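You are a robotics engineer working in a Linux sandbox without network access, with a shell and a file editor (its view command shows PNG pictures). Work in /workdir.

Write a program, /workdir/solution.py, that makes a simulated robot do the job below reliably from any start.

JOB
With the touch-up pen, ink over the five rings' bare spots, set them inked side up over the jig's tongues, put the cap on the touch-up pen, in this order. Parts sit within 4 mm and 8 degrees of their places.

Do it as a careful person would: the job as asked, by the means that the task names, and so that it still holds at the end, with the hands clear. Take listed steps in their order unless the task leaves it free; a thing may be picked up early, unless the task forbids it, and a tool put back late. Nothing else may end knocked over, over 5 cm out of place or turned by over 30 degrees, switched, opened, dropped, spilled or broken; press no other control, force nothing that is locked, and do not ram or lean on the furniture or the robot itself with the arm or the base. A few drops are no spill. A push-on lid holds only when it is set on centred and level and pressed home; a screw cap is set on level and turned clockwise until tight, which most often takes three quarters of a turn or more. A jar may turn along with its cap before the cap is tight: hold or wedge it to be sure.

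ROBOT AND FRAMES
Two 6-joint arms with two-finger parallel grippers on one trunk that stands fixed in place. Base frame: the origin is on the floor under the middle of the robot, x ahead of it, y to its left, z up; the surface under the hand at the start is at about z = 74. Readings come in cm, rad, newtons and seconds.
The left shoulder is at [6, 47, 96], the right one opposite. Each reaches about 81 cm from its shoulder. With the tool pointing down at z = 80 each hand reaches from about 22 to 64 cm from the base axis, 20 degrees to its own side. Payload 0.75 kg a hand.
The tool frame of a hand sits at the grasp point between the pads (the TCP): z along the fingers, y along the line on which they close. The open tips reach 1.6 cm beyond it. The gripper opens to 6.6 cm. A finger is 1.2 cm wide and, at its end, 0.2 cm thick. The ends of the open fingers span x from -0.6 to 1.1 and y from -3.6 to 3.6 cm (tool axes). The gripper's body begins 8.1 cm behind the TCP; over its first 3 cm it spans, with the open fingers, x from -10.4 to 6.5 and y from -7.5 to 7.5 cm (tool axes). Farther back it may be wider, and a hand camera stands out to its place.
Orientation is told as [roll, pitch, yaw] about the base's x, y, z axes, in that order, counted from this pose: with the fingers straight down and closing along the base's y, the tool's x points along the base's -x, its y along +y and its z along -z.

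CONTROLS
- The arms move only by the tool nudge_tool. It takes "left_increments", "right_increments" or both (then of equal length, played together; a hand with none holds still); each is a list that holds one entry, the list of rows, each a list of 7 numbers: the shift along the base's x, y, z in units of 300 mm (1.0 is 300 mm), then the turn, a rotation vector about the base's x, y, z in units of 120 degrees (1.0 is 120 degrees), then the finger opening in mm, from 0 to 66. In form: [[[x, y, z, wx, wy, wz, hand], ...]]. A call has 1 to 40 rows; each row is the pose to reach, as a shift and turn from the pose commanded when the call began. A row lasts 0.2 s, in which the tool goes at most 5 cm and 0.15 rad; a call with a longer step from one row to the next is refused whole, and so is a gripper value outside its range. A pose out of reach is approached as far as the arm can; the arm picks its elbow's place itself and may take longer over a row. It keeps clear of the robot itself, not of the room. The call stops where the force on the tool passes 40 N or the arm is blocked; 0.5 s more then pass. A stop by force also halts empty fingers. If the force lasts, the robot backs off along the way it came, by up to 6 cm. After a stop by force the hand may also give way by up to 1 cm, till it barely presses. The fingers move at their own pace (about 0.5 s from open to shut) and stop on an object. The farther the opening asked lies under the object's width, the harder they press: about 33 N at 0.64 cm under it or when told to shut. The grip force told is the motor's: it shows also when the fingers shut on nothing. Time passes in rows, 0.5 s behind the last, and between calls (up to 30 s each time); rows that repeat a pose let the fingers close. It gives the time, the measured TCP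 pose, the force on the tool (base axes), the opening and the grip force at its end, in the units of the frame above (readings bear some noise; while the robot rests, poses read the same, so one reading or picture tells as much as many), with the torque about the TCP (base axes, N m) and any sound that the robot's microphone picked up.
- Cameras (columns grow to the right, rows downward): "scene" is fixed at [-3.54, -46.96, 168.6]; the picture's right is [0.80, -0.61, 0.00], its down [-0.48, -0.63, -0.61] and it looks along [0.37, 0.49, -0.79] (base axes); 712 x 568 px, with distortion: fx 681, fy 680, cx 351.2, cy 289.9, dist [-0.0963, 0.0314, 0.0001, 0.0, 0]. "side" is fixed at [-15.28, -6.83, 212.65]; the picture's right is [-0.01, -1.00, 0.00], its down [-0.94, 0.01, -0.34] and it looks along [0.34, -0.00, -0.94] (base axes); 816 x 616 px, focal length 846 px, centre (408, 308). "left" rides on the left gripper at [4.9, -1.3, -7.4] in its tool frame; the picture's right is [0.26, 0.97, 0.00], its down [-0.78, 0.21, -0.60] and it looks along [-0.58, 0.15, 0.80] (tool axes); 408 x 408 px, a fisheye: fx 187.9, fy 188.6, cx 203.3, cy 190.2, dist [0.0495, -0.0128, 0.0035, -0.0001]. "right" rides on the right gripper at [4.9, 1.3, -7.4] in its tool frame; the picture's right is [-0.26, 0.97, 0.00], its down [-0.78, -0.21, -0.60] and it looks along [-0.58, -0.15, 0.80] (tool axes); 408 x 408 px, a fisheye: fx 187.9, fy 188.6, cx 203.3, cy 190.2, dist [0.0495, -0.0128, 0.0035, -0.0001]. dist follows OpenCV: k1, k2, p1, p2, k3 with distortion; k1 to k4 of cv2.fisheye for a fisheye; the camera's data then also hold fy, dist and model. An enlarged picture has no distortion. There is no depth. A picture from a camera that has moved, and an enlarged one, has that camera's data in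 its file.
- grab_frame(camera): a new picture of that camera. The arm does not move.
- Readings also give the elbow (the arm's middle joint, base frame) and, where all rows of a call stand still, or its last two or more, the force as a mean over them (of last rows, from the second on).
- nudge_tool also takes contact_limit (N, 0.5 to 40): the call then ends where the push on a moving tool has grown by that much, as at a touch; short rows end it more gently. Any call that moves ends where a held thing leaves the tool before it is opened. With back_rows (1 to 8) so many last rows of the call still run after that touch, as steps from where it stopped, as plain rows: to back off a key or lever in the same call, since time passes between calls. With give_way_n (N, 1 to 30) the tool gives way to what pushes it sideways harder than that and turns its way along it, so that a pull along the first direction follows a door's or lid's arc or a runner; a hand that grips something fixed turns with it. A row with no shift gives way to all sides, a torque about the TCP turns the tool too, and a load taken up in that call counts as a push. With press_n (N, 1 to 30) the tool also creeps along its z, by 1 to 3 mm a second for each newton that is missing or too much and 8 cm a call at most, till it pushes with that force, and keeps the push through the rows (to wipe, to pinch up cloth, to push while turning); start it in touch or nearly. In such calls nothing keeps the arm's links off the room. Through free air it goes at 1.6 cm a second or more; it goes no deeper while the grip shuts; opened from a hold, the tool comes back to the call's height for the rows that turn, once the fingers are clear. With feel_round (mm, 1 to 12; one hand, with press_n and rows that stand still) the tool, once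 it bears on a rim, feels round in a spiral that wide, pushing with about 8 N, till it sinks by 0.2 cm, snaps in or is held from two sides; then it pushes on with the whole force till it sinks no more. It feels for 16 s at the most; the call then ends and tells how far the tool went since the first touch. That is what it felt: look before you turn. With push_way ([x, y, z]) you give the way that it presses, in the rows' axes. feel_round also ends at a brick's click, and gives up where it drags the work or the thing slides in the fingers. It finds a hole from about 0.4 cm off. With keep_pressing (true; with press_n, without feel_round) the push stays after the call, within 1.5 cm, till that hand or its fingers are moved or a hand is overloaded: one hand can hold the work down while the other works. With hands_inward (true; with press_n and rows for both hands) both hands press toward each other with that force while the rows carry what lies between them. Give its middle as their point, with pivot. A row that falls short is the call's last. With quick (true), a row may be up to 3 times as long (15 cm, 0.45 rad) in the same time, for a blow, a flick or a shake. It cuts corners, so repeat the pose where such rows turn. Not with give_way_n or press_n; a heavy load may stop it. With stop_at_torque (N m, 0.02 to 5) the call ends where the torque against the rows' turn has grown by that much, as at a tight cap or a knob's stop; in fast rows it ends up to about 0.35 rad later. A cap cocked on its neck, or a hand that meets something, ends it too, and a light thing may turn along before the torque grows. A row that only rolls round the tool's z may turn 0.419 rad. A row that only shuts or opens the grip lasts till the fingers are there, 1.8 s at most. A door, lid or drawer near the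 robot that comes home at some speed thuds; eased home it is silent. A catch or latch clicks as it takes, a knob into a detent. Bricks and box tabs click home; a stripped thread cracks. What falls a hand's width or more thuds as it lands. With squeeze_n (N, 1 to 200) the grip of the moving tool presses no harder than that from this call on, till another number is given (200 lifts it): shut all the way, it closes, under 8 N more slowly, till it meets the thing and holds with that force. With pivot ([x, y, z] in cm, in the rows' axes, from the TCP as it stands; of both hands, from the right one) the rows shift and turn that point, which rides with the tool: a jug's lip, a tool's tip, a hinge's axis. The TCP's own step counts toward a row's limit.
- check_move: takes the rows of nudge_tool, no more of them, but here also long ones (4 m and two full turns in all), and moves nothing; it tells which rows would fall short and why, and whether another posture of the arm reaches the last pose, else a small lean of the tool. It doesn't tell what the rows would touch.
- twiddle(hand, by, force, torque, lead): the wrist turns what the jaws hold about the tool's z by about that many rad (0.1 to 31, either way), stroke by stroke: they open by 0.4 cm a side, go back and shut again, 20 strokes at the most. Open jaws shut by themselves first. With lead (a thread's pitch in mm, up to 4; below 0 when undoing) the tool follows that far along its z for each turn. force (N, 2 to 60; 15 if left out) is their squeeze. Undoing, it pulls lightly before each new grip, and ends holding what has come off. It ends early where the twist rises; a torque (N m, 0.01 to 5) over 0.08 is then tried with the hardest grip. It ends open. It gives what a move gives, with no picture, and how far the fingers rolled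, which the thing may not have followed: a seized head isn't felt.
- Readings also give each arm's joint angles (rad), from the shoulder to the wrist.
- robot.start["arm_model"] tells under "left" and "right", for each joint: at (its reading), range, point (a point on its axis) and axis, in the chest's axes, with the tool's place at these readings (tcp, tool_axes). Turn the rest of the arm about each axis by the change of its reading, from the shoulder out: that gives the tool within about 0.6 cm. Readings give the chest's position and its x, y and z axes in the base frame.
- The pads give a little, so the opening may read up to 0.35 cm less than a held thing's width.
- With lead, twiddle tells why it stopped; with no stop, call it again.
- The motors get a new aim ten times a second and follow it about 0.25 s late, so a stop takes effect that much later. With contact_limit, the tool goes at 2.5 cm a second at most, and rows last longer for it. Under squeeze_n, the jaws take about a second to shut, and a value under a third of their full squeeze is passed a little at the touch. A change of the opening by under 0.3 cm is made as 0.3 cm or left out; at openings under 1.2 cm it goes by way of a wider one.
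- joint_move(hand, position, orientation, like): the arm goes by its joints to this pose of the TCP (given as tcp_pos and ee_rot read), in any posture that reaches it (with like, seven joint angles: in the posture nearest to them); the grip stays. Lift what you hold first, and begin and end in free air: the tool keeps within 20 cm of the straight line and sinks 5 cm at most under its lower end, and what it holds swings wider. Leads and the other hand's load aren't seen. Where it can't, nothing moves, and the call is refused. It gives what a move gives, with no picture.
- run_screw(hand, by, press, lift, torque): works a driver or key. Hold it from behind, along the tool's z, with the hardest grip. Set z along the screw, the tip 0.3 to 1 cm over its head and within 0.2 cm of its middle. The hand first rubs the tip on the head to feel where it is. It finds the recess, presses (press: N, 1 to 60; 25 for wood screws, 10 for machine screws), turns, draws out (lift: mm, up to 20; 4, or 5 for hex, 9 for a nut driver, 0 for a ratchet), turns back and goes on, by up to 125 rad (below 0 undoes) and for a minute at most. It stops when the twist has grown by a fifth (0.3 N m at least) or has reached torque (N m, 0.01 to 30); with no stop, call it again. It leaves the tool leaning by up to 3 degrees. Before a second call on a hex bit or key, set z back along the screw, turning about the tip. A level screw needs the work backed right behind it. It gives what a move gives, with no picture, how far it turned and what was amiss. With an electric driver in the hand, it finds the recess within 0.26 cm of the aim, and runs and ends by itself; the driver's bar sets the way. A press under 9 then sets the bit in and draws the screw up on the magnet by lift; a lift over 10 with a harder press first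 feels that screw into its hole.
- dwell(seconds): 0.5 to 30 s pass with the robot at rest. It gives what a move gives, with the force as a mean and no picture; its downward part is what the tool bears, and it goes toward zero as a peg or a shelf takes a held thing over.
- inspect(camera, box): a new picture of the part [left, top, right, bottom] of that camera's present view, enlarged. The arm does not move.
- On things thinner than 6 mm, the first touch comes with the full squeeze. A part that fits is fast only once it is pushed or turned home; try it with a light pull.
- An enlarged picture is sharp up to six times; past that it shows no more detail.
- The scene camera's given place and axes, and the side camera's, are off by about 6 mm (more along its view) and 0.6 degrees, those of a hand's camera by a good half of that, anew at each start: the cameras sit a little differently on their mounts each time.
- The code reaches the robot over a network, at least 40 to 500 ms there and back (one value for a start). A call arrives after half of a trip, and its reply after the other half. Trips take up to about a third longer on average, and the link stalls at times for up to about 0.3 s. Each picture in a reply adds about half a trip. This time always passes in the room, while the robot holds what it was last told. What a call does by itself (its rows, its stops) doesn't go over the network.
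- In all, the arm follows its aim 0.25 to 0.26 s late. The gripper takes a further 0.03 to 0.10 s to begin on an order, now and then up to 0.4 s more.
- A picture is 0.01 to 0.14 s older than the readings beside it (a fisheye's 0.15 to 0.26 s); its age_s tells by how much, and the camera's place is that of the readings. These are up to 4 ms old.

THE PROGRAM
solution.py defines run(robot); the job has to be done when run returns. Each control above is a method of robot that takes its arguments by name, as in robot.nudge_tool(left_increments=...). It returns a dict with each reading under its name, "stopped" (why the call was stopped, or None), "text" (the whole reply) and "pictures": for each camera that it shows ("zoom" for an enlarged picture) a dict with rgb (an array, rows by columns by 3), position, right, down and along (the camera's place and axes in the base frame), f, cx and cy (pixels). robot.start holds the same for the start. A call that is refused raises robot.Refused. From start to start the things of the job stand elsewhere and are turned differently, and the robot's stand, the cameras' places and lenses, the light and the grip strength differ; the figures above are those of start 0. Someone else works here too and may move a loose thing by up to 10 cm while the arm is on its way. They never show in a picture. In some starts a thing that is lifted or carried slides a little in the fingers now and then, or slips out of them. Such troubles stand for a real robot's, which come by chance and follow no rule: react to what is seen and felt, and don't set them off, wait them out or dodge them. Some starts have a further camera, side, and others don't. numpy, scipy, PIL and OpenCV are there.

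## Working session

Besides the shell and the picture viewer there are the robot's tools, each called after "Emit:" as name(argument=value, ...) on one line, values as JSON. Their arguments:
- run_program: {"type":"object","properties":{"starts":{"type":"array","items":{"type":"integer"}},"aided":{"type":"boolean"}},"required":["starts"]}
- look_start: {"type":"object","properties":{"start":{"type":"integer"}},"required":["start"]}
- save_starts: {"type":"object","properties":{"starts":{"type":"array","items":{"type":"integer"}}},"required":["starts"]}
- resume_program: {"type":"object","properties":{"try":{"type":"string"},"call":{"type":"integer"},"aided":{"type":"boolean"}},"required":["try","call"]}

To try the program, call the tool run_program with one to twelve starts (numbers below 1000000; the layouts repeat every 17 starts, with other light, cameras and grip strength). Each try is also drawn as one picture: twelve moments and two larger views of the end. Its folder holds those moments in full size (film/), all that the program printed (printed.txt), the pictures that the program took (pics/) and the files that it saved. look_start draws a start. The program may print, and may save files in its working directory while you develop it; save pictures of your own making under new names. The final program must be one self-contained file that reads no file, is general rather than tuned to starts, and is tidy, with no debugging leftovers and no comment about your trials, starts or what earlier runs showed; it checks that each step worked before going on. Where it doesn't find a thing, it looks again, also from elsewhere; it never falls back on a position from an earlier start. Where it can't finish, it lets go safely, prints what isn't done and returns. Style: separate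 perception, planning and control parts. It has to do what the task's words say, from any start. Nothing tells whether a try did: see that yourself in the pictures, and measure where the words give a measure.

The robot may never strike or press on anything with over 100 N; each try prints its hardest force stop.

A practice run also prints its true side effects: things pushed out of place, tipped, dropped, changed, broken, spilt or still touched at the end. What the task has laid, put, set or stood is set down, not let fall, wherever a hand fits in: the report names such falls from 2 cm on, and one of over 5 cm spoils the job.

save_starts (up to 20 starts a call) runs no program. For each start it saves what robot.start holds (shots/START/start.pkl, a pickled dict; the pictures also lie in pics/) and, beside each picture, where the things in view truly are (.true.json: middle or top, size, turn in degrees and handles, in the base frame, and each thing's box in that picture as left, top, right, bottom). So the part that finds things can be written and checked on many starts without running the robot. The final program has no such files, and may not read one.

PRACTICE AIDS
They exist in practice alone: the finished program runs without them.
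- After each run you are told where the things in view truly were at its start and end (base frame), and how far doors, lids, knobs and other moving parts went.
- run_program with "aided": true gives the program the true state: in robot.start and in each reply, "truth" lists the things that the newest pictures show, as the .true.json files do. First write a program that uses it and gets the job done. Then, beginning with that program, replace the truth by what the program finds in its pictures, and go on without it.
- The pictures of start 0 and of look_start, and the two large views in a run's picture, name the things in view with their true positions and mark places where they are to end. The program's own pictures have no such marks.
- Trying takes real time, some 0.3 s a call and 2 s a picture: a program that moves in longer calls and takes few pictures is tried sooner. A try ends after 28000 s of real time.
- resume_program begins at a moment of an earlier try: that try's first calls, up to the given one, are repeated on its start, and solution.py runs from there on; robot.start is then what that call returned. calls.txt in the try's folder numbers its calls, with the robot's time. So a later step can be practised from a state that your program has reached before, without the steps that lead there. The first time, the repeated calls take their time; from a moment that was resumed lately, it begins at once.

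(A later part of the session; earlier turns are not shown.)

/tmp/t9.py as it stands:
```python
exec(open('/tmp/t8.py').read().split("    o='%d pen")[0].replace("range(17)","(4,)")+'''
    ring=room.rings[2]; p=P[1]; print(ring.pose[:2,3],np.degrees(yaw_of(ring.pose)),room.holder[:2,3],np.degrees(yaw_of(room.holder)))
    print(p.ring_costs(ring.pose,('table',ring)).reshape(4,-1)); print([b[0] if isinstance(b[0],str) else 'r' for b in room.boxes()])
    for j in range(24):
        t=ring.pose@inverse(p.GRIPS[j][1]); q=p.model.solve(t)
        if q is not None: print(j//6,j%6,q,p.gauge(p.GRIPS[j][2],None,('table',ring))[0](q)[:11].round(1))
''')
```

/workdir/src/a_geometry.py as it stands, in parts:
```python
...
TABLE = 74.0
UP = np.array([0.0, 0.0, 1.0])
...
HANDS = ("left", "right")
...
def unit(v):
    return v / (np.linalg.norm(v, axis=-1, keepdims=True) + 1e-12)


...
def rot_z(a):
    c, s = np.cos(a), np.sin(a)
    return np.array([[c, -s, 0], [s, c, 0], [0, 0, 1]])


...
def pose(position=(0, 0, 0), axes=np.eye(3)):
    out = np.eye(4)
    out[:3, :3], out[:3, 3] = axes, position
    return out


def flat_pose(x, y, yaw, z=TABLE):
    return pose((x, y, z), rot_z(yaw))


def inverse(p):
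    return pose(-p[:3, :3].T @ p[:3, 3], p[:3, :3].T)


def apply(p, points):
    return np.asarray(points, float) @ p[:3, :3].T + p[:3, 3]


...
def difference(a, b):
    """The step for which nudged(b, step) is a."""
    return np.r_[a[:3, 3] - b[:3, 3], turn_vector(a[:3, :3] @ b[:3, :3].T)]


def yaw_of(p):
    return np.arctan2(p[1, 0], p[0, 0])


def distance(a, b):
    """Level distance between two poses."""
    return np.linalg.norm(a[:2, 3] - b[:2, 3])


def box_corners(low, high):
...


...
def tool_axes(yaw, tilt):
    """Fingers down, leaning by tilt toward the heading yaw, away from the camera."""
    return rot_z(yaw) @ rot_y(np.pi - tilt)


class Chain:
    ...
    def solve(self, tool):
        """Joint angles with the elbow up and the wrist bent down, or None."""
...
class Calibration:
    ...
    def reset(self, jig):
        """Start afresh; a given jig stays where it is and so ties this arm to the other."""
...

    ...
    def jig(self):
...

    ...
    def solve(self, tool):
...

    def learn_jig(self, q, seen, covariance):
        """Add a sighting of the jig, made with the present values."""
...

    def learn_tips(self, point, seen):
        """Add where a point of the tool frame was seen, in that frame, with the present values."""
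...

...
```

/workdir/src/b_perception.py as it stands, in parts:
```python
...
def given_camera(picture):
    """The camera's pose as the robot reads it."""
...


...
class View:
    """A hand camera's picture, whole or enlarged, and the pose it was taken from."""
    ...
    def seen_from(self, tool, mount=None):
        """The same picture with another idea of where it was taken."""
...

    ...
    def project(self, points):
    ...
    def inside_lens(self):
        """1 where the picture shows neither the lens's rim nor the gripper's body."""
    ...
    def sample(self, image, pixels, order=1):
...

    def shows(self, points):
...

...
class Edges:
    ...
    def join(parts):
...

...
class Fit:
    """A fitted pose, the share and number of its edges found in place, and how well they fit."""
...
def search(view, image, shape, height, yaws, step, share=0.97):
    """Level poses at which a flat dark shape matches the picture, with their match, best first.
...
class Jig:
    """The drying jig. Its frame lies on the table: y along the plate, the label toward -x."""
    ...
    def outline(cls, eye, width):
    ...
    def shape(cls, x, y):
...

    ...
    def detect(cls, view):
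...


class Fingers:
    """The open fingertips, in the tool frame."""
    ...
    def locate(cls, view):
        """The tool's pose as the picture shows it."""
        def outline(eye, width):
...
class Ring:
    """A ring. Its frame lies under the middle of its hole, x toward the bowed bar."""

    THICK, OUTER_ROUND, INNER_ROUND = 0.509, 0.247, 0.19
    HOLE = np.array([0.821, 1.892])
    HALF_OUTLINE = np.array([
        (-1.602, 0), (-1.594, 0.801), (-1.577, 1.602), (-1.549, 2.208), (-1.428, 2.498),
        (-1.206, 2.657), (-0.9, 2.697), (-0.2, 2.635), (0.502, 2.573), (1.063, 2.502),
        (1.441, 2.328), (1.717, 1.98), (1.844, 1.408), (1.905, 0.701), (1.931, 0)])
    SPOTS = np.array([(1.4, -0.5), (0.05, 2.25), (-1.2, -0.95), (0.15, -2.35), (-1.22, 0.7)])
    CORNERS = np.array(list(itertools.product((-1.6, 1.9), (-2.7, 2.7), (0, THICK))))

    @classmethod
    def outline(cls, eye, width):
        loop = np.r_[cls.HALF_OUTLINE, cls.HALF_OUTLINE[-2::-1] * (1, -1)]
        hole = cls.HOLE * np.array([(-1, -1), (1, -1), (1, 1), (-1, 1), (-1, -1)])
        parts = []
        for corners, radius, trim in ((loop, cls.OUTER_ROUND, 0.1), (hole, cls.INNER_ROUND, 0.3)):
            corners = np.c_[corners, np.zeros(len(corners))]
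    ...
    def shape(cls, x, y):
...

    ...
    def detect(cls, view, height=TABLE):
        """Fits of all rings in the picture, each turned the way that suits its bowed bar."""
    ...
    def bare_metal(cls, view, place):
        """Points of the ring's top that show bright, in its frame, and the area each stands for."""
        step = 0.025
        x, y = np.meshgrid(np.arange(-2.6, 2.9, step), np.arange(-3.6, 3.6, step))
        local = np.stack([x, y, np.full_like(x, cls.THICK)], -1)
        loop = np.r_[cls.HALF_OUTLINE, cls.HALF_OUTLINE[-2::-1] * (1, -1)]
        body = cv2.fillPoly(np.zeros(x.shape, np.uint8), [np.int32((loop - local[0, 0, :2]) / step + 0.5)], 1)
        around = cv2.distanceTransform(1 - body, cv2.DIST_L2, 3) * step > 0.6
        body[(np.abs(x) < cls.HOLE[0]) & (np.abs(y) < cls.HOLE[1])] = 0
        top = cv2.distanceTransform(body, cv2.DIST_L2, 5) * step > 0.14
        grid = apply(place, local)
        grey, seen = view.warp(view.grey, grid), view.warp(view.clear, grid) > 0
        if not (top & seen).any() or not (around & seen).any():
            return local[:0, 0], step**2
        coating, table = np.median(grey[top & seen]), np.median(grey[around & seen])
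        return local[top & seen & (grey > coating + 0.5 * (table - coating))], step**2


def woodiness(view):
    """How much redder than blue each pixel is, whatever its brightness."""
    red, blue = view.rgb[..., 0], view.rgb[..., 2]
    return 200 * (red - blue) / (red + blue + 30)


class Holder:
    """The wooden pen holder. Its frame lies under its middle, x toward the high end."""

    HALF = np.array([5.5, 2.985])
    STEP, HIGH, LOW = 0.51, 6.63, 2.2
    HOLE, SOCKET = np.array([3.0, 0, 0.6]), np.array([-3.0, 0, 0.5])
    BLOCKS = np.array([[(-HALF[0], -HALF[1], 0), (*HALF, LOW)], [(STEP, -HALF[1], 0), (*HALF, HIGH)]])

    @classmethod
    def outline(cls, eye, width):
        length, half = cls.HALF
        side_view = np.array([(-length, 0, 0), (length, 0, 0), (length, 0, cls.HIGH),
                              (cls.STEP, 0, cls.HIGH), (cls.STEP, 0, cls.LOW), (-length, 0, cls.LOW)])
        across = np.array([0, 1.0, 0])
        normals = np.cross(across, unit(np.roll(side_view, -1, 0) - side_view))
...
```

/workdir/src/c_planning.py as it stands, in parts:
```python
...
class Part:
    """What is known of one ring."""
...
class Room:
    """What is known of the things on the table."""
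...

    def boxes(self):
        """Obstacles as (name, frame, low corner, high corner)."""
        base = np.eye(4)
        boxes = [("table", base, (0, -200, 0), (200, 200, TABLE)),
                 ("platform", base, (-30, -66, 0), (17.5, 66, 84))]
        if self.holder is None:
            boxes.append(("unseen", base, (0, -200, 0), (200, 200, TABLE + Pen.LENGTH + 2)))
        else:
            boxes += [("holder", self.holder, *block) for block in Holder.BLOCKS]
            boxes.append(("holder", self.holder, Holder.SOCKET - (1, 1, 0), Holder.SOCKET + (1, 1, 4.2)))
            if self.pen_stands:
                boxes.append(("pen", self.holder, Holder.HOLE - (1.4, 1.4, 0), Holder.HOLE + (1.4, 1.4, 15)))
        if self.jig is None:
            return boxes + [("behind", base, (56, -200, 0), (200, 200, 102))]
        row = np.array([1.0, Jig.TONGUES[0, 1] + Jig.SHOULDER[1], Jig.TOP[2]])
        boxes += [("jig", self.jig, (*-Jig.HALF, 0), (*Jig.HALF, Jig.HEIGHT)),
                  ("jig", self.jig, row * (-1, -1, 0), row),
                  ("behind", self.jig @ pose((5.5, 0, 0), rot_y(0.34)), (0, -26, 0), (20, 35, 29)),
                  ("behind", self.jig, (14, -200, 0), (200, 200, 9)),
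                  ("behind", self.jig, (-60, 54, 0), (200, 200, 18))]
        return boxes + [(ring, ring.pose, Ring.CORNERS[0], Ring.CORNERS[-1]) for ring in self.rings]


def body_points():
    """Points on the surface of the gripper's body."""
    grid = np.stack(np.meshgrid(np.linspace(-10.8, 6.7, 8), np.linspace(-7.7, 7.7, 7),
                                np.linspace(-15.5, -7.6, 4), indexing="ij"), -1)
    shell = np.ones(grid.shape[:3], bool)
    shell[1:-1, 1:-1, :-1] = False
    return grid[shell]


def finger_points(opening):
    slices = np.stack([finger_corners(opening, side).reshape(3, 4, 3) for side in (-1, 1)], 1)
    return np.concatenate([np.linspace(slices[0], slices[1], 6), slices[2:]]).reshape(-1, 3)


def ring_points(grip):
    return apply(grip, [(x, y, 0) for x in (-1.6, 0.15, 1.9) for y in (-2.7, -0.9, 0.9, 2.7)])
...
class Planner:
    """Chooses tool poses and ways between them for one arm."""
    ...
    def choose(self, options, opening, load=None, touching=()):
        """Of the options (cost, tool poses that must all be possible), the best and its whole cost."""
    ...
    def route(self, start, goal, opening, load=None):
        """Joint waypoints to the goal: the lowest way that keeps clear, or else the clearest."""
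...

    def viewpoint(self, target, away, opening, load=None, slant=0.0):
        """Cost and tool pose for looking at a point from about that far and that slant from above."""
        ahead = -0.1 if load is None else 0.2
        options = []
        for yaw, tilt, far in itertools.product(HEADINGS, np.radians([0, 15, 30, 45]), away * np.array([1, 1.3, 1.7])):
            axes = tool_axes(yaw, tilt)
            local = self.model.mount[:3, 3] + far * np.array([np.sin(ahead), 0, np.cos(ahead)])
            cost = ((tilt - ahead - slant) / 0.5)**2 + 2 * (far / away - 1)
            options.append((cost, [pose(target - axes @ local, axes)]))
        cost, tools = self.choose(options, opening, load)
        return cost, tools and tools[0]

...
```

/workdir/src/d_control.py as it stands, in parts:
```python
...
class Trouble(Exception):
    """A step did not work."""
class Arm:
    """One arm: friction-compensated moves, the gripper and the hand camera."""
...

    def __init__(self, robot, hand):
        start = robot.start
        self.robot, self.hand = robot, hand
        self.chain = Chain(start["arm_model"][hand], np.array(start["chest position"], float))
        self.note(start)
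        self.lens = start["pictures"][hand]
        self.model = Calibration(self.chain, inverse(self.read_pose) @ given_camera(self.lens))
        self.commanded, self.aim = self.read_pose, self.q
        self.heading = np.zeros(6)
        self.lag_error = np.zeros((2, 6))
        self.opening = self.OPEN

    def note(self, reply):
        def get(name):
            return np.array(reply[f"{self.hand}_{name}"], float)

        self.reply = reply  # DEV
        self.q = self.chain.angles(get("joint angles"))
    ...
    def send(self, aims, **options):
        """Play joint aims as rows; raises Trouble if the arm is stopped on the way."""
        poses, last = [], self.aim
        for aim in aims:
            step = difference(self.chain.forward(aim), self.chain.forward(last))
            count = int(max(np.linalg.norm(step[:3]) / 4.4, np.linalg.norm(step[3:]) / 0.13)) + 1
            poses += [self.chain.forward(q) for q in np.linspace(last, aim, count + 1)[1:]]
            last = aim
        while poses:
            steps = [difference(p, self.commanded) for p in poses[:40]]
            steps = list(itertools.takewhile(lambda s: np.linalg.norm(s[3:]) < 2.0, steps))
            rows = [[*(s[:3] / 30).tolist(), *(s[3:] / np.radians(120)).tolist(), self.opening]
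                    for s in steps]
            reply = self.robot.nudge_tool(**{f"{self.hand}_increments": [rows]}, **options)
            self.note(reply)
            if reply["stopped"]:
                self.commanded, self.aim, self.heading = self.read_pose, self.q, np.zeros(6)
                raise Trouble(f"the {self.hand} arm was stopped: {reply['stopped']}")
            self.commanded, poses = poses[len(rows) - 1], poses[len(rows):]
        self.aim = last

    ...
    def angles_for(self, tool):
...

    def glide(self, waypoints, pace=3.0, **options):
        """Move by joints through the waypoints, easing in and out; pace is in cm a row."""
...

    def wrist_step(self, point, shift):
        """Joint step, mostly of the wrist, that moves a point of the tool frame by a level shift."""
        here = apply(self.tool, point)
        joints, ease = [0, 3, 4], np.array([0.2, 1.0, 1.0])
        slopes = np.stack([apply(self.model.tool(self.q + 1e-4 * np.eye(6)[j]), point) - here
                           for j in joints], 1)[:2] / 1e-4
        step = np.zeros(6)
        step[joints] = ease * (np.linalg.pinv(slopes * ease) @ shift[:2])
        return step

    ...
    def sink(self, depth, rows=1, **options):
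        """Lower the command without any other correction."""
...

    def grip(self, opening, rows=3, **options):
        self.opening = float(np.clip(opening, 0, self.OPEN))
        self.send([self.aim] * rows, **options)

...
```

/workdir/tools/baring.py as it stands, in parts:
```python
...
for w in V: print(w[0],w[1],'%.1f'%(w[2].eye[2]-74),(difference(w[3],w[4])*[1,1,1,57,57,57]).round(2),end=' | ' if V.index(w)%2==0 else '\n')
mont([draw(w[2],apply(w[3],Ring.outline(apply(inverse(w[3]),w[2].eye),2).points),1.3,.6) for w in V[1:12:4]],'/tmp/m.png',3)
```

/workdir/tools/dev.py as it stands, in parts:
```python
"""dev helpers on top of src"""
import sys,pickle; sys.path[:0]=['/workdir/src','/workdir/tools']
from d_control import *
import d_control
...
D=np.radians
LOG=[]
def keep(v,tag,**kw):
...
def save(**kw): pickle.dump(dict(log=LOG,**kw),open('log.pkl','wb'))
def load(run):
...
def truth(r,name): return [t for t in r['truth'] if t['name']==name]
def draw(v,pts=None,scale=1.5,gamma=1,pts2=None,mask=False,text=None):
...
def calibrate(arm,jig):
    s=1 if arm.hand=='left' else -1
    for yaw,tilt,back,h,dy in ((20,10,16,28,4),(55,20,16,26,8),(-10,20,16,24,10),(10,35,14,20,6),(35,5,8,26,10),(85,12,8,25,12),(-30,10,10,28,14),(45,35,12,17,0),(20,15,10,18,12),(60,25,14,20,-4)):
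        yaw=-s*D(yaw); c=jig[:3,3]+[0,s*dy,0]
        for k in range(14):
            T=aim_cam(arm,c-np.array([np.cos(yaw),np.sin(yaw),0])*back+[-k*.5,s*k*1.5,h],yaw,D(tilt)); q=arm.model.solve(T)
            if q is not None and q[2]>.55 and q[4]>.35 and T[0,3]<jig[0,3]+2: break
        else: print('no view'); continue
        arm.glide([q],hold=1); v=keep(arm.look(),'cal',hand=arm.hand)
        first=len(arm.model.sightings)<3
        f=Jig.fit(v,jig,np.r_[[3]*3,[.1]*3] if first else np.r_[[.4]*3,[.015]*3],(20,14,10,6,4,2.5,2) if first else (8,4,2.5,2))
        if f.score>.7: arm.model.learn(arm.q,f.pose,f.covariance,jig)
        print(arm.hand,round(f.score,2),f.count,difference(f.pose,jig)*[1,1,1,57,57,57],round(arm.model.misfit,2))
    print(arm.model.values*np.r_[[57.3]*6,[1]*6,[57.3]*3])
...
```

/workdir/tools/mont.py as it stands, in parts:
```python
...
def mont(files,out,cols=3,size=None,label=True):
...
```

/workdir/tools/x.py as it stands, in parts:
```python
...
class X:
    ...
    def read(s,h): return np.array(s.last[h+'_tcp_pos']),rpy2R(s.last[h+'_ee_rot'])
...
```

View /workdir/shots/4/pics/000_side.png

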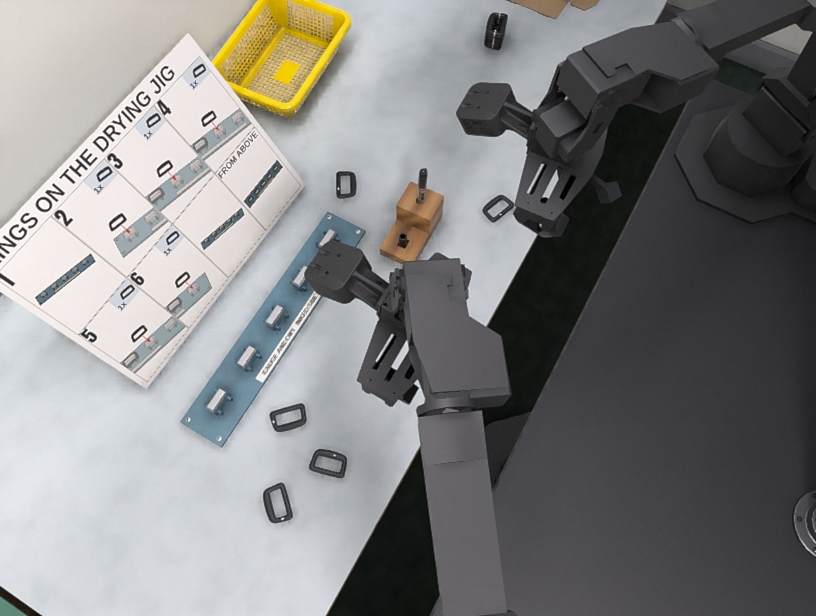

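```bash
cd /workdir; cat > tools/exp.py <<'E'
from dev import *
def run(robot):
    try: go(robot)
    finally: save(start=robot.start)
def go(robot):
    S=robot.start; L,R=Arm(robot,'left'),Arm(robot,'right')
    J=truth(S,'drying jig')[0]['centre']; jig=flat_pose(J[0],J[1],0)
    L.glide([L.model.solve(pose([28,52,108],tool_axes(0,0)))]); R.model.reset(jig)
    calibrate(R,jig)
    def shot(cam,P,half):
        import x
        u=x.project(S['pictures'][cam],P)[0]; H,W=S['pictures'][cam]['rgb'].shape[:2]; u=np.clip(u,half,np.array([W,H])-half)
        p=robot.inspect(camera=cam,box=[int(v) for v in (*(u-half),*(u+half))])['pictures']['zoom']
        v=View(p,R.q,R.tool,inverse(R.tool)@given_camera(p),R.width); v.clear=v.inside_lens(); return v
    R.glide([R.model.solve(pose([28,-52,108],tool_axes(0,0)))],hold=2)
    for cam in('scene','side'): keep(shot(cam,jig[:3,3],140),'jig',cam=cam,jig=jig)
    R.glide([R.model.solve(pose([36,-8,98],tool_axes(0,0)))])
    for yaw,tilt in ((-100,0),(-60,0),(-20,0),(20,0),(60,0),(100,0),(140,0),(110,40),(70,45),(20,45),(-20,40),(-70,30)):
        R.glide([R.model.solve(pose([38,-6,86],tool_axes(D(yaw),D(tilt))))],hold=2)
        for cam in('scene','side'): keep(shot(cam,apply(R.tool,(0,0,-9)),150),'hand',cam=cam)
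E
sed -i 's/arm.model.learn(arm.q,f.pose,f.covariance,jig)/arm.model.learn_jig(arm.q,f.pose,f.covariance)/; /print(arm.hand,round(f.score,2),f.count,difference/d; /print(arm.model.values\*/d' tools/dev.py
```

```text
(no output)
```

Emit:
run_program(starts=[0], aided=true)

```text
start 0: the program ran to its end; ended at 103 s after 62 calls; force stops 0; side effects: none; picture: runs/016_start0/film.png
truly, at the start (base frame, cm): touch-up pen middle [40.3, -33.3, 81.7], turned -101.0 degrees; drying jig middle [43.4, 4.0, 75.5], turned -90.0 degrees; coated ring middle [32.3, 22.8, 74.2], turned -115.0 degrees; coated ring middle [33.2, -17.9, 74.2], turned -4.0 degrees; coated ring middle [33.6, 5.6, 74.2], turned 152.0 degrees; coated ring middle [26.1, -3.3, 74.2], turned -51.0 degrees; coated ring middle [26.0, -19.6, 74.2], turned -13.0 degrees; pen holder middle [41.1, -30.1, 77.3], turned -101.0 degrees; pen cap middle [41.6, -27.2, 76.5], turned -101.0 degrees; ring bundle middle [39.6, -64.0, 76.1], turned -75.0 degrees
truly, at the end (base frame, cm): touch-up pen middle [40.3, -33.3, 81.7], turned -101.0 degrees; drying jig middle [43.4, 4.0, 75.5], turned -90.0 degrees; coated ring middle [32.3, 22.8, 74.2], turned -115.0 degrees; coated ring middle [33.2, -17.9, 74.2], turned -4.0 degrees; coated ring middle [33.6, 5.6, 74.2], turned 152.0 degrees; coated ring middle [26.1, -3.3, 74.2], turned -51.0 degrees; coated ring middle [26.0, -19.6, 74.2], turned -13.0 degrees; pen cap middle [41.6, -27.2, 76.5], turned -101.0 degrees; pen holder middle [41.1, -30.1, 77.3], turned -101.0 degrees; drying leaflet middle [65.4, 16.3, 87.3], turned -97.0 degrees; raw slider middle [28.9, 74.5, 76.5], turned -90.0 degrees; raw rectangle ring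 middle [33.2, 74.5, 76.5], turned -90.0 degrees; raw d-ring middle [37.5, 74.5, 76.6], turned -90.0 degrees; raw rectangle ring middle [41.8, 74.5, 76.5], turned -90.0 degrees; casting holder middle [39.6, 74.5, 74.8], turned -90.0 degrees; raw slider middle [46.1, 74.5, 76.5], turned -90.0 degrees
truly, parts that move: tray left inner wall turns from 90 (shut) to 0 (open) degrees: 0 at the start, 0 to 0 on the way, 0 at the end
```

```bash
cd /workdir; cat > /tmp/carve.py <<'E'
import sys; sys.path.insert(0,'/workdir/tools')
from dev import *
from mont import mont
d=load('016_start0')['log']; fix={}
for e in d:
    if e['tag']=='jig':
        f=Jig.fit(e['view'],e['jig'],np.r_[1,1,1,.01,.01,.01],(10,6,4,2.5,2)); fix[e['cam']]=e['jig']@inverse(f.pose); print(f.score,difference(f.pose,e['jig']))
st=.4; X,Y,Z=np.meshgrid(np.arange(-18,12,st),np.arange(-11,11,st),np.arange(-26,3,st),indexing='ij'); G=np.stack([X,Y,Z],-1); votes=np.zeros(X.shape,int); ims=[]
for e in d:
    if e['tag']=='hand':
        v=e['view']; v.camera=fix[e['cam']]@v.camera; W=apply(v.tool,G); px=v.project(W)
        b=cv2.GaussianBlur(v.rgb.max(2),(0,0),.6)>125
        votes+=(v.sample(b.astype(np.uint8),px,0)>0)&v.shows(W)
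occ=votes<=1
np.save('/tmp/occ.npy',occ)
def show(m,a,b):
    im=cv2.resize((255-200*m).astype(np.uint8),None,fx=6,fy=6,interpolation=cv2.INTER_NEAREST); im=np.dstack([im]*3)
    for k in range(-24,13,2):
        u=int((k-b)/st*6+3); v=int((k-a)/st*6+3)
        if 0<=u<im.shape[1]: im[::3,u]=(255,0,0); cv2.putText(im,str(k),(u,10),0,.3,(0,0,255))
        if 0<=v<im.shape[0]: im[v,::3]=(255,0,0); cv2.putText(im,str(k),(0,v),0,.3,(0,0,255))
    return im
mont([show(np.minimum(occ.sum(1).T/10,1),-26,-18),show(np.minimum(occ.sum(0).T/10,1),-26,-11),show(np.minimum(occ[:,:,25:50].sum(2).T/6,1),-11,-18)],'/tmp/m.png',3)
E
rm -f /tmp/m.png; python /tmp/carve.py
```

```text
1.0 [-0.03  0.53 -0.    0.01  0.   -0.  ]
1.0 [-0.13  0.51 -0.73  0.    0.   -0.  ]
```

View /tmp/m.png

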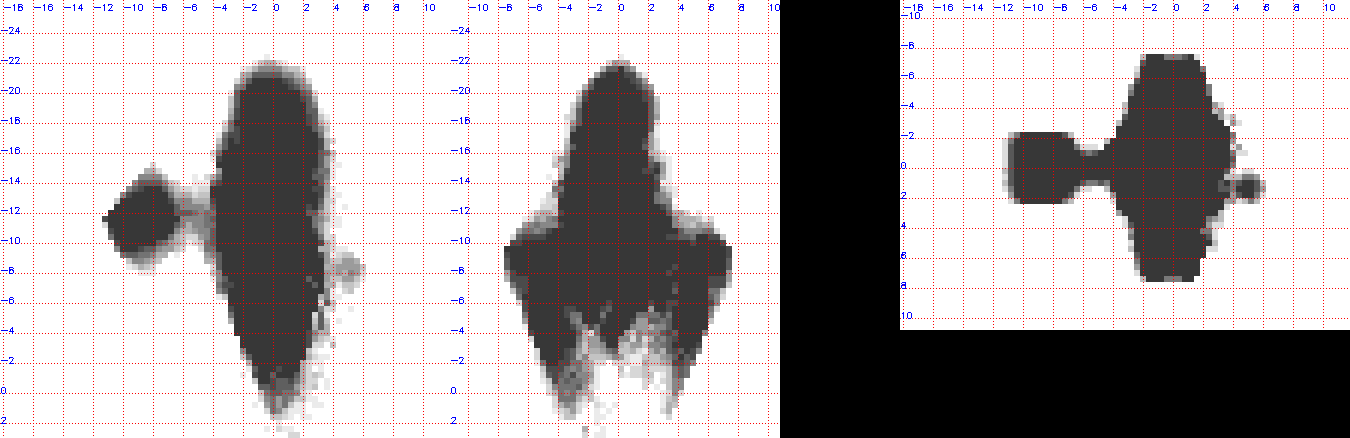

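```bash
cd /workdir; python - <<'E'
s=open('src/c_planning.py').read()
a=s.index("def body_points"); b=s.index("def finger_points")
s=s[:a]+'''def body_points():
    """Points on the surfaces of the gripper's rail, slides, core and two camera brackets."""
    points = []
    for low, high in (((-2.4, -7.6, -11.2), (2.4, 7.6, -7.6)), ((-2.4, -6.4, -7.6), (3.2, 6.4, -6.2)),
                      ((-4.0, -3.8, -20.0), (4.0, 3.8, -8.0)), ((-11.3, -2.5, -15.0), (-4.0, 2.5, -8.4)),
                      ((4.0, -2.8, -10.0), (6.5, 2.8, -7.0))):
        lines = [np.linspace(a, b, int((b - a) / 2.6) + 2) for a, b in zip(low, high)]
        grid = np.stack(np.meshgrid(*lines, indexing="ij"), -1)
        shell = np.ones(grid.shape[:3], bool)
        shell[1:-1, 1:-1, 1:-1] = False
        points.append(grid[shell])
    return np.concatenate(points)


'''+s[b:]
open('src/c_planning.py','w').write(s)
E
python /tmp/t9.py | head -12; python /tmp/t8.py | grep '!'
```

```text
[ 62.37 -17.49] -147.00000000000003 [ 47.7 -14.6] -88.0
[[ inf  inf  inf  inf  inf  inf]
 [ inf  inf  inf  inf  inf  inf]
 [ inf  inf 4.54 1.96 3.13  inf]
 [ inf  inf  inf  inf  inf  inf]]
['table', 'platform', 'holder', 'holder', 'holder', 'pen', 'jig', 'jig', 'behind', 'behind', 'behind', 'r', 'r', 'r', 'r', 'r']
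0 0 [0.48 1.17 0.64 0.02 1.12 3.03] [ 6.3 18.7  5.   1.3  6.2  2.5  2.   4.4 -0.5  3.8 73. ]
2 2 [ 0.47  1.14  0.71  0.03  1.03 -0.11] [ 5.9 19.4  4.7  2.4  6.2  3.4  2.1  4.8 -3.1  3.1 72.7]
2 3 [ 0.47  0.96  1.13  0.1   0.57 -0.18] [ 4.  22.8  2.6  0.8  4.7  1.2  2.3  5.2 -0.6  5.7 74.1]
2 4 [ 0.46  0.9   1.33  0.29  0.26 -0.37] [ 2.3 23.   1.1  0.3  3.7  0.4  2.4  5.6  1.9  7.2 75. ]
2 5 [ 0.45  0.89  1.46  1.85  0.09 -1.93] [ 0.8 22.2  0.6 -1.2  3.2 -0.8  2.5  5.9  2.6  7.3 75.8]
```

```bash
cd /workdir; python - <<'E'
s=open('src/d_control.py').read()
s=s.replace("def __init__(self, robot, hand):","def __init__(self, robot, hand, room):")
s=s.replace('''        self.opening = self.OPEN

    def note(''','''        self.opening = self.OPEN
        self.planner = Planner(room, self.model)
        self.side = 1 if hand == "left" else -1
        self.load = None
        self.parked = False

    def note(''')
s=s.replace('''        poses, last = [], self.aim
''','''        poses, last, self.parked = [], self.aim, False
''')
s=s.replace('''    def wrist_step(''','''    def travel(self, tool):
        """Go to a pose by a way that keeps clear of everything known."""
        way = None if tool is None else self.planner.route(self.q, self.angles_for(tool), 10 * self.width, self.load)
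        if way is None:
            raise Trouble(f"the {self.hand} arm has no clear way")
        self.glide(way, hold=1)

    def park(self):
        if not self.parked:
            self.travel(pose((29, 52 * self.side, 104), tool_axes(0.2 * self.side, 0)))
            self.parked = True

    def wrist_step(''')
s=s.replace('''    def grip(self, opening''','''    def lower(self, point, height, give, step=0.15):
        """Lower a point of the tool frame to a height; True if it is held up by give before that."""
        behind = 0.0
        for _ in range(40):
            level = apply(self.tool, point)[2]
            if level < height + 0.03:
                return False
            depth = min(step, max(level - height, 0.06))
            self.sink(depth, int(depth / 0.4) + 1)
            drop = level - apply(self.tool, point)[2]
            behind = behind + depth - drop if drop < 0.6 * depth else 0.0
            if behind > give:
                break
        return True

    def grip(self, opening''')
open('src/d_control.py','w').write(s)
s=open('src/c_planning.py').read()
s=s.replace('''    def viewpoint(self''','''    def overlook(self, target, heading, tilt, back, height):
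        """The possible tool pose nearest to one whose camera stands so far back and above a target."""
        axes = tool_axes(heading, tilt)
        eye = target + rot_z(heading) @ (-back, 0, height)
        inward = unit((self.model.chain.shoulder - eye) * (1, 1, 0))
        options = [(0.3 * step + 0.3 * rise, [pose(eye + step * inward + rise * UP - axes @ self.model.mount[:3, 3], axes)])
                   for step in np.arange(-4, 22, 2) for rise in (0, 3, 6, 10)]
        _, tools = self.choose([(abs(cost), tools) for cost, tools in options], 66.0)
        return tools and tools[0]

    def viewpoint(self''').replace("options = [(0.3 * step + 0.3 * rise,","options = [(0.3 * abs(step) + 0.3 * rise,").replace("self.choose([(abs(cost), tools) for cost, tools in options], 66.0)","self.choose(options, 66.0)")
s=s.replace('''    def boxes(self):''','''    def open_table(self, place):
        """Whether a loose thing can lie there, and not just seem to in a picture of what stands behind."""
        x, y, _ = apply(inverse(self.jig), place[:3, 3])
        on_jig = abs(x) < Jig.HALF[0] and abs(y) < Jig.HALF[1]
        return not on_jig and -56 < y < 54 and x < (18 if abs(y) > Jig.HALF[1] else 9)

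    def boxes(self):''')
open('src/c_planning.py','w').write(s)
E
cat > src/e_job.py <<'E'
from d_control import *  # DEV


# ======================================================================================
# The job
# ======================================================================================

def attempt(step, *arguments, tries=4, recover=None):
    """Run a step until it works; the last Trouble is passed on."""
    for left in reversed(range(tries)):
        try:
            return step(*arguments)
        except Trouble as trouble:
            print(f"{step.__name__}: {trouble}")
            if not left:
                raise
            if recover:
                recover()


class Lookout:
    """Finds the things with the hand cameras and keeps the room up to date."""

    # Heading and tilt in degrees, then the camera's distance back, height and shift along the jig.
    JIG_VIEWS = ((15, 10, 14, 32, 2), (55, 20, 16, 26, 8), (-10, 20, 16, 24, 10), (10, 35, 14, 20, 6),
                 (35, 5, 8, 26, 10), (85, 12, 8, 25, 12), (-30, 10, 10, 28, 14), (45, 35, 12, 17, 0),
                 (20, 15, 10, 18, 12), (60, 25, 14, 20, -4))

    def __init__(self, room, arms):
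        self.room, self.arms = room, arms

    def use(self, arm):
        for other in self.arms:
            if other is not arm:
                other.park()
        return arm

    def jig_view(self, arm, middle, heading, tilt, back, height, shift):
        tool = arm.planner.overlook(middle + (0, arm.side * shift, 0), -arm.side * np.radians(heading),
                                    np.radians(tilt), back, height)
        if tool is None:
            return None
        arm.travel(tool)
        return arm.look()

    def first_sighting(self, arm):
        """Search for the jig with an arm that is not calibrated yet."""
        middles = [(x, y, TABLE) for x in (50, 40, 60) for y in (10, 22, -2, 34, -14)]
        for middle in middles if self.room.jig is None else [self.room.jig[:3, 3]] + middles:
            view = self.jig_view(arm, np.array(middle, float), *self.JIG_VIEWS[0])
            fit = Jig.detect(view) if view else Fit(None)
            if fit.score > 0.82:
                return view, fit
        raise Trouble("the jig was not found")

    def calibrate(self, arm):
        """Calibrate an arm on the jig and its own fingertips; gives the pictures taken for it."""
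        model = self.use(arm).model
        model.reset(self.room.jig)
        view, fit = self.first_sighting(arm)
        model.learn_jig(view.q, fit.pose, fit.covariance)
        known, self.room.jig = self.room.jig, model.jig
        views = [view]
        for spec in self.JIG_VIEWS[1:]:
            view = self.jig_view(arm, model.jig[:3, 3], *spec)
            if view is None:
                continue
            views.append(view)
            if len(model.sightings) < 4:
                fit = Jig.fit(view, model.jig, np.r_[[3] * 3, [0.1] * 3], (20, 14, 10, 6, 4, 2.5, 2))
            else:
                fit = Jig.fit(view, model.jig, np.r_[[0.5] * 3, [0.02] * 3], (8, 4, 2.5, 2))
            if fit.score > 0.72 and fit.count > 60:
                model.learn_jig(view.q, fit.pose, fit.covariance)
            if len(model.sightings) >= 5 and not model.tips:
                self.sight_fingers(arm)
        if len(model.sightings) < 6:
            self.room.jig = known
            raise Trouble(f"the {arm.hand} camera saw too little of the jig")
        self.room.jig = model.jig
        return [view.seen_from(model.tool(view.q), model.mount) for view in views]

    @staticmethod
    def sight_fingers(arm):
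        view = arm.look(apply(arm.tool, box_corners((-1, -3.8, 0), (1, 3.8, Fingers.REACH))))
        fit = Fingers.locate(view)
        if fit.score > 0.75:
            arm.model.learn_tips(Fingers.TIPS, apply(inverse(view.tool) @ fit.pose, Fingers.TIPS))

    def sweep(self, near, arms):
        """Pictures of the table from above, beginning near a pose."""
        points = [apply(self.room.jig, (x, y, 0)) for x in (-14, 2) for y in range(-48, 49, 16) if x < 0 or abs(y) > 20]
        for point in sorted(points + [near[:3, 3]], key=lambda p: np.linalg.norm(p - near[:3, 3])):
            costs = [(*arm.planner.viewpoint(point, 28, 10 * arm.width, arm.load, 0.2), arm) for arm in arms]
            cost, tool, arm = min(costs, key=lambda entry: entry[0] + entry[2].parked)
            if tool is not None:
                self.use(arm).travel(tool)
                yield arm.look()

    def close_view(self, arm, place, corners, away, slant):
        self.use(arm).travel(arm.planner.viewpoint(apply(place, corners).mean(0), away, 10 * arm.width, arm.load, slant)[1])
        return arm.look(apply(place, corners))

    def nearest_arm(self, place):
        return min(self.arms, key=lambda arm: np.linalg.norm(arm.chain.shoulder - place[:3, 3]) + 8 * arm.parked)

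    def find_holder(self, views):
        """Take the holder from the first picture that shows it, checked by a close look."""
        for view in views:
            fit = Holder.detect(view)
            if fit.score > 0.75 and self.room.open_table(fit.pose):
                view = self.close_view(self.arms[1], fit.pose, Holder.CORNERS, 26, 0.45)
                fit = Holder.detect(view)
                if fit.score > 0.75:
                    self.room.holder = flat_pose(*fit.pose[:2, 3], yaw_of(fit.pose))
                    return
        raise Trouble("the pen holder was not found")

    def rings_in(self, view):
        return [fit.pose for fit in Ring.detect(view) if self.room.open_table(fit.pose)]

    def examine(self, place):
        """A close look at a ring: a Part with its bare spot, or None if no ring lies there."""
        part = None
        for slant in (0.2, 0.5):
            view = self.close_view(self.nearest_arm(place), place, 1.6 * Ring.CORNERS, 18, slant)
            for seen in self.rings_in(view):
                if distance(seen, place) < 2.5:
                    spot = Ring.spot(view, seen)
                    part = Part(seen, spot)
                    if spot is not None:
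                        return part
        return part

    def find_rings(self, views):
        """Add the rings that the pictures show until there is one for each tongue."""
        rings = self.room.rings
        for group in views:
            places = [place for view in group for place in self.rings_in(view)]
            tried = []
            for place in sorted(places, key=lambda p: p[1, 3]):
                if len(rings) < len(Jig.TONGUES) and all(distance(place, p) > 2.5 for p in tried + [r.pose for r in rings]):
                    tried.append(place)
                    rings += filter(None, [self.examine(place)])
            if len(rings) == len(Jig.TONGUES):
                break
        gaps = [np.zeros(5) if r.spot is None else np.linalg.norm(Ring.SPOTS - r.spot[:2], axis=1) for r in rings]
        for k, tongue in zip(*linear_sum_assignment(np.reshape(gaps, (-1, 5)))):
            rings[k].tongue = tongue

    def survey(self):
        views = [view for arm in self.arms for view in attempt(self.calibrate, arm, tries=2)]
        right_end = self.room.jig @ pose((-10, -30, 0))
        self.find_holder(itertools.chain(views[::-1], self.sweep(right_end, self.arms)))
        self.find_rings(itertools.chain([views], ([view] for view in self.sweep(right_end, self.arms))))


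class Job:
    def __init__(self, robot):
        self.room = Room()
        self.arms = [Arm(robot, hand, self.room) for hand in HANDS]
        self.lookout = Lookout(self.room, self.arms)
E
python - <<'E'
s=open('/workdir/src/b_perception.py').read()
s=s.replace('''        return local[top & seen & (grey > coating + 0.5 * (table - coating))], step**2
''','''        return local[top & seen & (grey > coating + 0.5 * (table - coating))], step**2

    @classmethod
    def spot(cls, view, place):
        """The middle of the bare spot in the ring's frame, or None."""
        points, area = cls.bare_metal(view, place)
        if not len(points):
            return None
        near = np.linalg.norm(points[::5, None] - points, axis=2) < 0.35
        patch = points[near[near.sum(1).argmax()]]
        return patch.mean(0) if len(patch) * area > 0.015 else None
''')
s=s.replace('''    BLOCKS = np''','''    CORNERS = box_corners((*-HALF, 0), (*HALF, HIGH))
    BLOCKS = np''').replace("CORNERS = np.array(list(itertools.product((-1.6, 1.9), (-2.7, 2.7), (0, THICK))))","CORNERS = box_corners((-1.6, -2.7, 0), (1.9, 2.7, THICK))")
open('/workdir/src/b_perception.py','w').write(s)
s=open('/workdir/tools/dev.py').read()
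s=s.replace("from d_control import *","from e_job import *")
s+='''
import traceback,time,builtins
NOTES=[]
def note(*a):
    open('notes.txt','a').write(' '.join(str(x) for x in a)+'\\n')
_look=Arm.look
def look(self,*a,**k):
    v=_look(self,*a,**k); f=sys._getframe(1); names=[]
    while f and len(names)<3: names.append(f.f_code.co_name); f=f.f_back
    keep(v,'/'.join(names[::-1]),hand=self.hand,truth=self.last_truth,t=self.reply.get('time_s')); return v
Arm.look=look
def dump_job(job,name='job.pkl'):
    rs=[(a.robot,a.reply) for a in job.arms]
    for a in job.arms: a.robot=None; a.reply={}
    pickle.dump(job,open(name,'wb'))
    for a,r in zip(job.arms,rs): a.robot,a.reply=r
def load_job(robot,run,name='job.pkl'):
    job=pickle.load(open(f'/workdir/runs/{run}/{name}','rb'))
    for a in job.arms: a.robot=robot
    return job
def ring_truth(ts): return [flat_pose(*t['centre'][:2],D(t['yaw']+90))@pose((-.2,0,0)) for t in ts if t['name']=='coated ring']
'''
open('/workdir/tools/dev.py','w').write(s)
E
cat > tools/exp.py <<'E'
from dev import *
def run(robot):
    try: go(robot)
    finally: save(start=robot.start)
def go(robot):
    job=Job(robot); t0=time.time(); job.lookout.survey(); dump_job(job); room=job.room
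    print('pics',len(LOG),'real %.0f'%(time.time()-t0),'jig',room.jig[:2,3],'%.1f'%np.degrees(yaw_of(room.jig)),'holder',room.holder[:2,3],'%.0f'%np.degrees(yaw_of(room.holder)),[(len(a.model.sightings),bool(a.model.tips)) for a in job.arms])
    for r in room.rings: print(r.pose[:3,3].round(1),'%.0f'%np.degrees(yaw_of(r.pose)-np.pi/2),r.tongue,None if r.spot is None else r.spot[:2]-Ring.SPOTS[r.tongue],end='; ')
E
```

```text
(no output)
```

Emit:
run_program(starts=[0,4,8], aided=true)

```text
start 0: the program ran to its end; ended at 128 s after 59 calls; force stops 0; side effects: none; picture: runs/017_start0/film.png
truly, at the start (base frame, cm): touch-up pen middle [40.3, -33.3, 81.7], turned -101.0 degrees; drying jig middle [43.4, 4.0, 75.5], turned -90.0 degrees; coated ring middle [32.3, 22.8, 74.2], turned -115.0 degrees; coated ring middle [33.2, -17.9, 74.2], turned -4.0 degrees; coated ring middle [33.6, 5.6, 74.2], turned 152.0 degrees; coated ring middle [26.1, -3.3, 74.2], turned -51.0 degrees; coated ring middle [26.0, -19.6, 74.2], turned -13.0 degrees; pen holder middle [41.1, -30.1, 77.3], turned -101.0 degrees; pen cap middle [41.6, -27.2, 76.5], turned -101.0 degrees; ring bundle middle [39.6, -64.0, 76.1], turned -75.0 degrees
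truly, at the end (base frame, cm): touch-up pen middle [40.3, -33.3, 81.7], turned -101.0 degrees; drying jig middle [43.4, 4.0, 75.5], turned -90.0 degrees; coated ring middle [32.3, 22.8, 74.2], turned -115.0 degrees; coated ring middle [33.2, -17.9, 74.2], turned -4.0 degrees; coated ring middle [33.6, 5.6, 74.2], turned 152.0 degrees; coated ring middle [26.1, -3.3, 74.2], turned -51.0 degrees; coated ring middle [26.0, -19.6, 74.2], turned -13.0 degrees; drying leaflet middle [65.4, 16.3, 87.3], turned -97.0 degrees; ring bundle middle [39.6, -64.0, 76.1], turned -75.0 degrees; pen holder middle [41.1, -30.1, 77.3], turned -101.0 degrees; pen cap middle [41.6, -27.2, 76.5], turned -101.0 degrees; tray left inner wall middle [37.6, -76.7, 74.1], turned to 0.0 degrees (shut 90.0, open 0.0); tray left wall top middle [37.6, -79.5, 74.1], turned to 0.0 degrees (shut 90.0, open 0.0); tray left front ear middle [28.5, -82.2, 74.1], turned to 0.0 degrees (shut 90.0, open 0.0); tray left outer wall middle [37.6, -82.3, 74.1], turned to 0.0 degrees (shut 90.0, open 0.0)
truly, parts that move: tray left inner wall turns from 90 (shut) to 0 (open) degrees: 0 at the start, 0 to 0 on the way, 0 at the end; tray left wall top turns from 90 (shut) to 0 (open) degrees: 0 at the start, 0 to 0 on the way, 0 at the end; tray left front ear turns from 90 (shut) to 0 (open) degrees: 0 at the start, 0 to 0 on the way, 0 at the end; tray left outer wall turns from 90 (shut) to 0 (open) degrees: 0 at the start, 0 to 0 on the way, 0 at the end
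pics 28 real 81 jig [43.55  4.13] 0.1 holder [ 41.52 -29.92] -101 [(10, True), (10, True)]
[ 26.3 -19.7  74. ] -13 4 [0.02 0.  ]; [ 33.6 -17.9  74. ] -4 1 [-0.14  0.01]; [26.2 -3.2 74. ] -51 3 [-0.04  0.1 ]; [33.9  5.9 73.9] -208 2 [0.01 0.04]; [32.2 23.1 74. ] -115 0 [-0.04 -0.  ];

start 4: the program crashed; ended at 123 s after 72 calls; force stops 0; side effects: none; picture: runs/017_start4/film.png
truly, at the start (base frame, cm): touch-up pen middle [47.7, -17.9, 81.7], turned -88.0 degrees; drying jig middle [58.3, 9.0, 75.5], turned -90.0 degrees; coated ring middle [39.8, 23.6, 74.2], turned -165.0 degrees; coated ring middle [43.2, 32.1, 74.2], turned -41.0 degrees; coated ring middle [62.2, -17.6, 74.2], turned 123.0 degrees; coated ring middle [48.5, 21.1, 74.2], turned 46.0 degrees; coated ring middle [37.6, -26.3, 74.2], turned -109.0 degrees; pen cap middle [47.6, -11.8, 76.5], turned -88.0 degrees; pen holder middle [47.7, -14.6, 77.3], turned -88.0 degrees
truly, at the end (base frame, cm): touch-up pen middle [47.7, -17.9, 81.7], turned -88.0 degrees; drying jig middle [58.3, 9.0, 75.5], turned -90.0 degrees; coated ring middle [39.8, 23.6, 74.2], turned -165.0 degrees; coated ring middle [43.2, 32.1, 74.2], turned -41.0 degrees; coated ring middle [62.2, -17.6, 74.2], turned 123.0 degrees; coated ring middle [48.5, 21.1, 74.2], turned 46.0 degrees; coated ring middle [37.6, -26.3, 74.2], turned -109.0 degrees; pen holder middle [47.7, -14.6, 77.3], turned -88.0 degrees; pen cap middle [47.6, -11.8, 76.5], turned -88.0 degrees; drying leaflet middle [78.4, 6.6, 87.3], turned -92.0 degrees; lot basket middle [84.6, -33.0, 77.5], turned -86.0 degrees
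truly, parts that move: tray left front ear turns from 90 (shut) to 0 (open) degrees: 0 at the start, 0 to 0 on the way, 0 at the end; tray left inner wall turns from 90 (shut) to 0 (open) degrees: 0 at the start, 0 to 0 on the way, 0 at the end
calibrate: the jig was not found
calibrate: the jig was not found
Traceback (most recent call last):
  File "/workdir/tools/exp.py", line 3, in run
    try: go(robot)
         ~~^^^^^^^
  File "/workdir/tools/exp.py", line 6, in go
    job=Job(robot); t0=time.time(); job.lookout.survey(); dump_job(job); room=job.room
                                    ~~~~~~~~~~~~~~~~~~^^
  File "/workdir/src/e_job.py", line 152, in survey
    views = [view for arm in self.arms for view in attempt(self.calibrate, arm, tries=2)]
                                                   ~~~~~~~^^^^^^^^^^^^^^^^^^^^^^^^^^^^^^
  File "/workdir/src/e_job.py", line 12, in attempt
    return step(*arguments)
  File "/workdir/src/e_job.py", line 60, in calibrate
    view, fit = self.first_sighting(arm)
                ~~~~~~~~~~~~~~~~~~~^^^^^
  File "/workdir/src/e_job.py", line 54, in first_sighting
    raise Trouble("the jig was not found")
d_control.Trouble: the jig was not found

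start 8: the program ran to its end; ended at 127 s after 59 calls; force stops 0; side effects: none; picture: runs/017_start8/film.png
truly, at the start (base frame, cm): touch-up pen middle [25.8, -18.6, 81.7], turned -90.0 degrees; drying jig middle [43.4, 14.0, 75.5], turned -90.0 degrees; coated ring middle [30.7, 39.4, 74.2], turned -125.0 degrees; coated ring middle [28.7, 32.6, 74.2], turned -2.0 degrees; coated ring middle [27.8, 14.7, 74.2], turned -93.0 degrees; coated ring middle [43.7, -16.9, 74.2], turned -144.0 degrees; coated ring middle [25.8, 1.1, 74.2], turned -172.0 degrees; pen cap middle [26.0, -12.4, 76.5], turned -90.0 degrees; pen holder middle [26.0, -15.3, 77.3], turned -90.0 degrees; drying leaflet middle [64.7, 11.7, 87.3], turned -75.0 degrees
truly, at the end (base frame, cm): touch-up pen middle [25.8, -18.6, 81.7], turned -90.0 degrees; drying jig middle [43.4, 14.0, 75.5], turned -90.0 degrees; coated ring middle [30.7, 39.4, 74.2], turned -125.0 degrees; coated ring middle [28.7, 32.6, 74.2], turned -2.0 degrees; coated ring middle [27.8, 14.7, 74.2], turned -93.0 degrees; coated ring middle [43.7, -16.9, 74.2], turned -144.0 degrees; coated ring middle [25.8, 1.1, 74.2], turned -172.0 degrees; ring bundle middle [39.6, -54.0, 76.1], turned -75.0 degrees; tray left inner wall middle [37.6, -66.7, 74.1], turned to 0.0 degrees (shut 90.0, open 0.0); tray left wall top middle [37.6, -69.5, 74.1], turned to 0.0 degrees (shut 90.0, open 0.0); tray left front ear middle [28.5, -72.2, 74.1], turned to 0.0 degrees (shut 90.0, open 0.0); tray left outer wall middle [37.6, -72.3, 74.1], turned to 0.0 degrees (shut 90.0, open 0.0); tray left back ear middle [46.6, -72.2, 74.1], turned to 0.0 degrees (shut 90.0, open 0.0); drying leaflet middle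 [64.7, 11.7, 87.3], turned -75.0 degrees; pen holder middle [26.0, -15.3, 77.3], turned -90.0 degrees
truly, parts that move: tray left inner wall turns from 90 (shut) to 0 (open) degrees: 0 at the start, 0 to 0 on the way, 0 at the end; tray left wall top turns from 90 (shut) to 0 (open) degrees: 0 at the start, 0 to 0 on the way, 0 at the end; tray left front ear turns from 90 (shut) to 0 (open) degrees: 0 at the start, 0 to 0 on the way, 0 at the end; tray left outer wall turns from 90 (shut) to 0 (open) degrees: 0 at the start, 0 to 0 on the way, 0 at the end; tray left back ear turns from 90 (shut) to 0 (open) degrees: 0 at the start, 0 to 0 on the way, 0 at the end
pics 28 real 82 jig [42.55 12.41] -1.7 holder [ 24.38 -16.3 ] -92 [(10, True), (10, True)]
[ 42.  -18.2  74. ] -146 3 [-0.04  0.1 ]; [24.5  0.4 74. ] -174 4 [ 0.03 -0.01]; [26.7 13.4 73.9] -95 2 [0.01 0.06]; [28.5 31.2 73.9] -4 1 [-0.14  0.  ]; [30.7 38.4 74. ] -127 0 [-0.05 -0.  ];
```

```bash
cd /workdir; cat > /tmp/t10.py <<'E'
import sys; sys.path.insert(0,'/workdir/tools')
from dev import *
from mont import mont
d=load('017_start4')['log']; ims=[]
for e in d[:15]:
    v=e['view']; f=Jig.detect(v); print(v.eye,round(f.score,2),f.count,f.pose[:3,3] if f.count else '',[round(m,2) for m,_ in search(v,v.rgb[...,0],Jig.shape,74.7,np.radians(np.arange(-30,31,3)),.4,.8)])
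    ims.append(draw(v,apply(f.pose,Jig.outline(apply(inverse(f.pose),v.eye),2).points) if f.count else None,1.2,mask=True))
mont([ims[0],ims[1],ims[10]],'/tmp/m.png',3)
E
rm -f /tmp/m.png; python /tmp/t10.py
```

```text
[ 36.37  15.81 106.93] 0.94 223 [55.84 10.25 72.99] [np.float32(0.77)]
[ 50.23  31.62 100.46] 0.51 124 [59.75 15.3  74.19] [np.float32(0.64)]
[43.95 18.25 98.84] 0.95 250 [59.61 10.84 73.93] [np.float32(0.79)]
[45.92 19.02 96.81] 0.96 272 [59.8  10.74 73.85] [np.float32(0.78)]
[ 53.29  25.11 100.38] 0.0 0  []
[ 53.3   25.13 100.36] 0.0 0  []
[57.78 30.9  98.93] 0.83 242 [60.54 10.36 74.06] [np.float32(0.74)]
[ 51.89  19.54 101.89] 0.0 0  []
[51.98 19.21 97.32] 0.96 209 [60.4  10.63 74.07] [np.float32(0.55)]
[50.9  25.94 97.95] 0.57 127 [60.31 15.28 74.18] [np.float32(0.54)]
[53.49 18.85 97.5 ] 0.0 0  []
[ 38.3   -6.43 106.76] 0.0 0  []
[ 32.45  -2.58 106.17] 0.0 0  []
[ 28.61  -0.06 106.56] 0.57 124 [57.36 -2.29 75.57] [np.float32(0.54)]
[ 36.25  -7.43 106.02] 0.0 0  []
```

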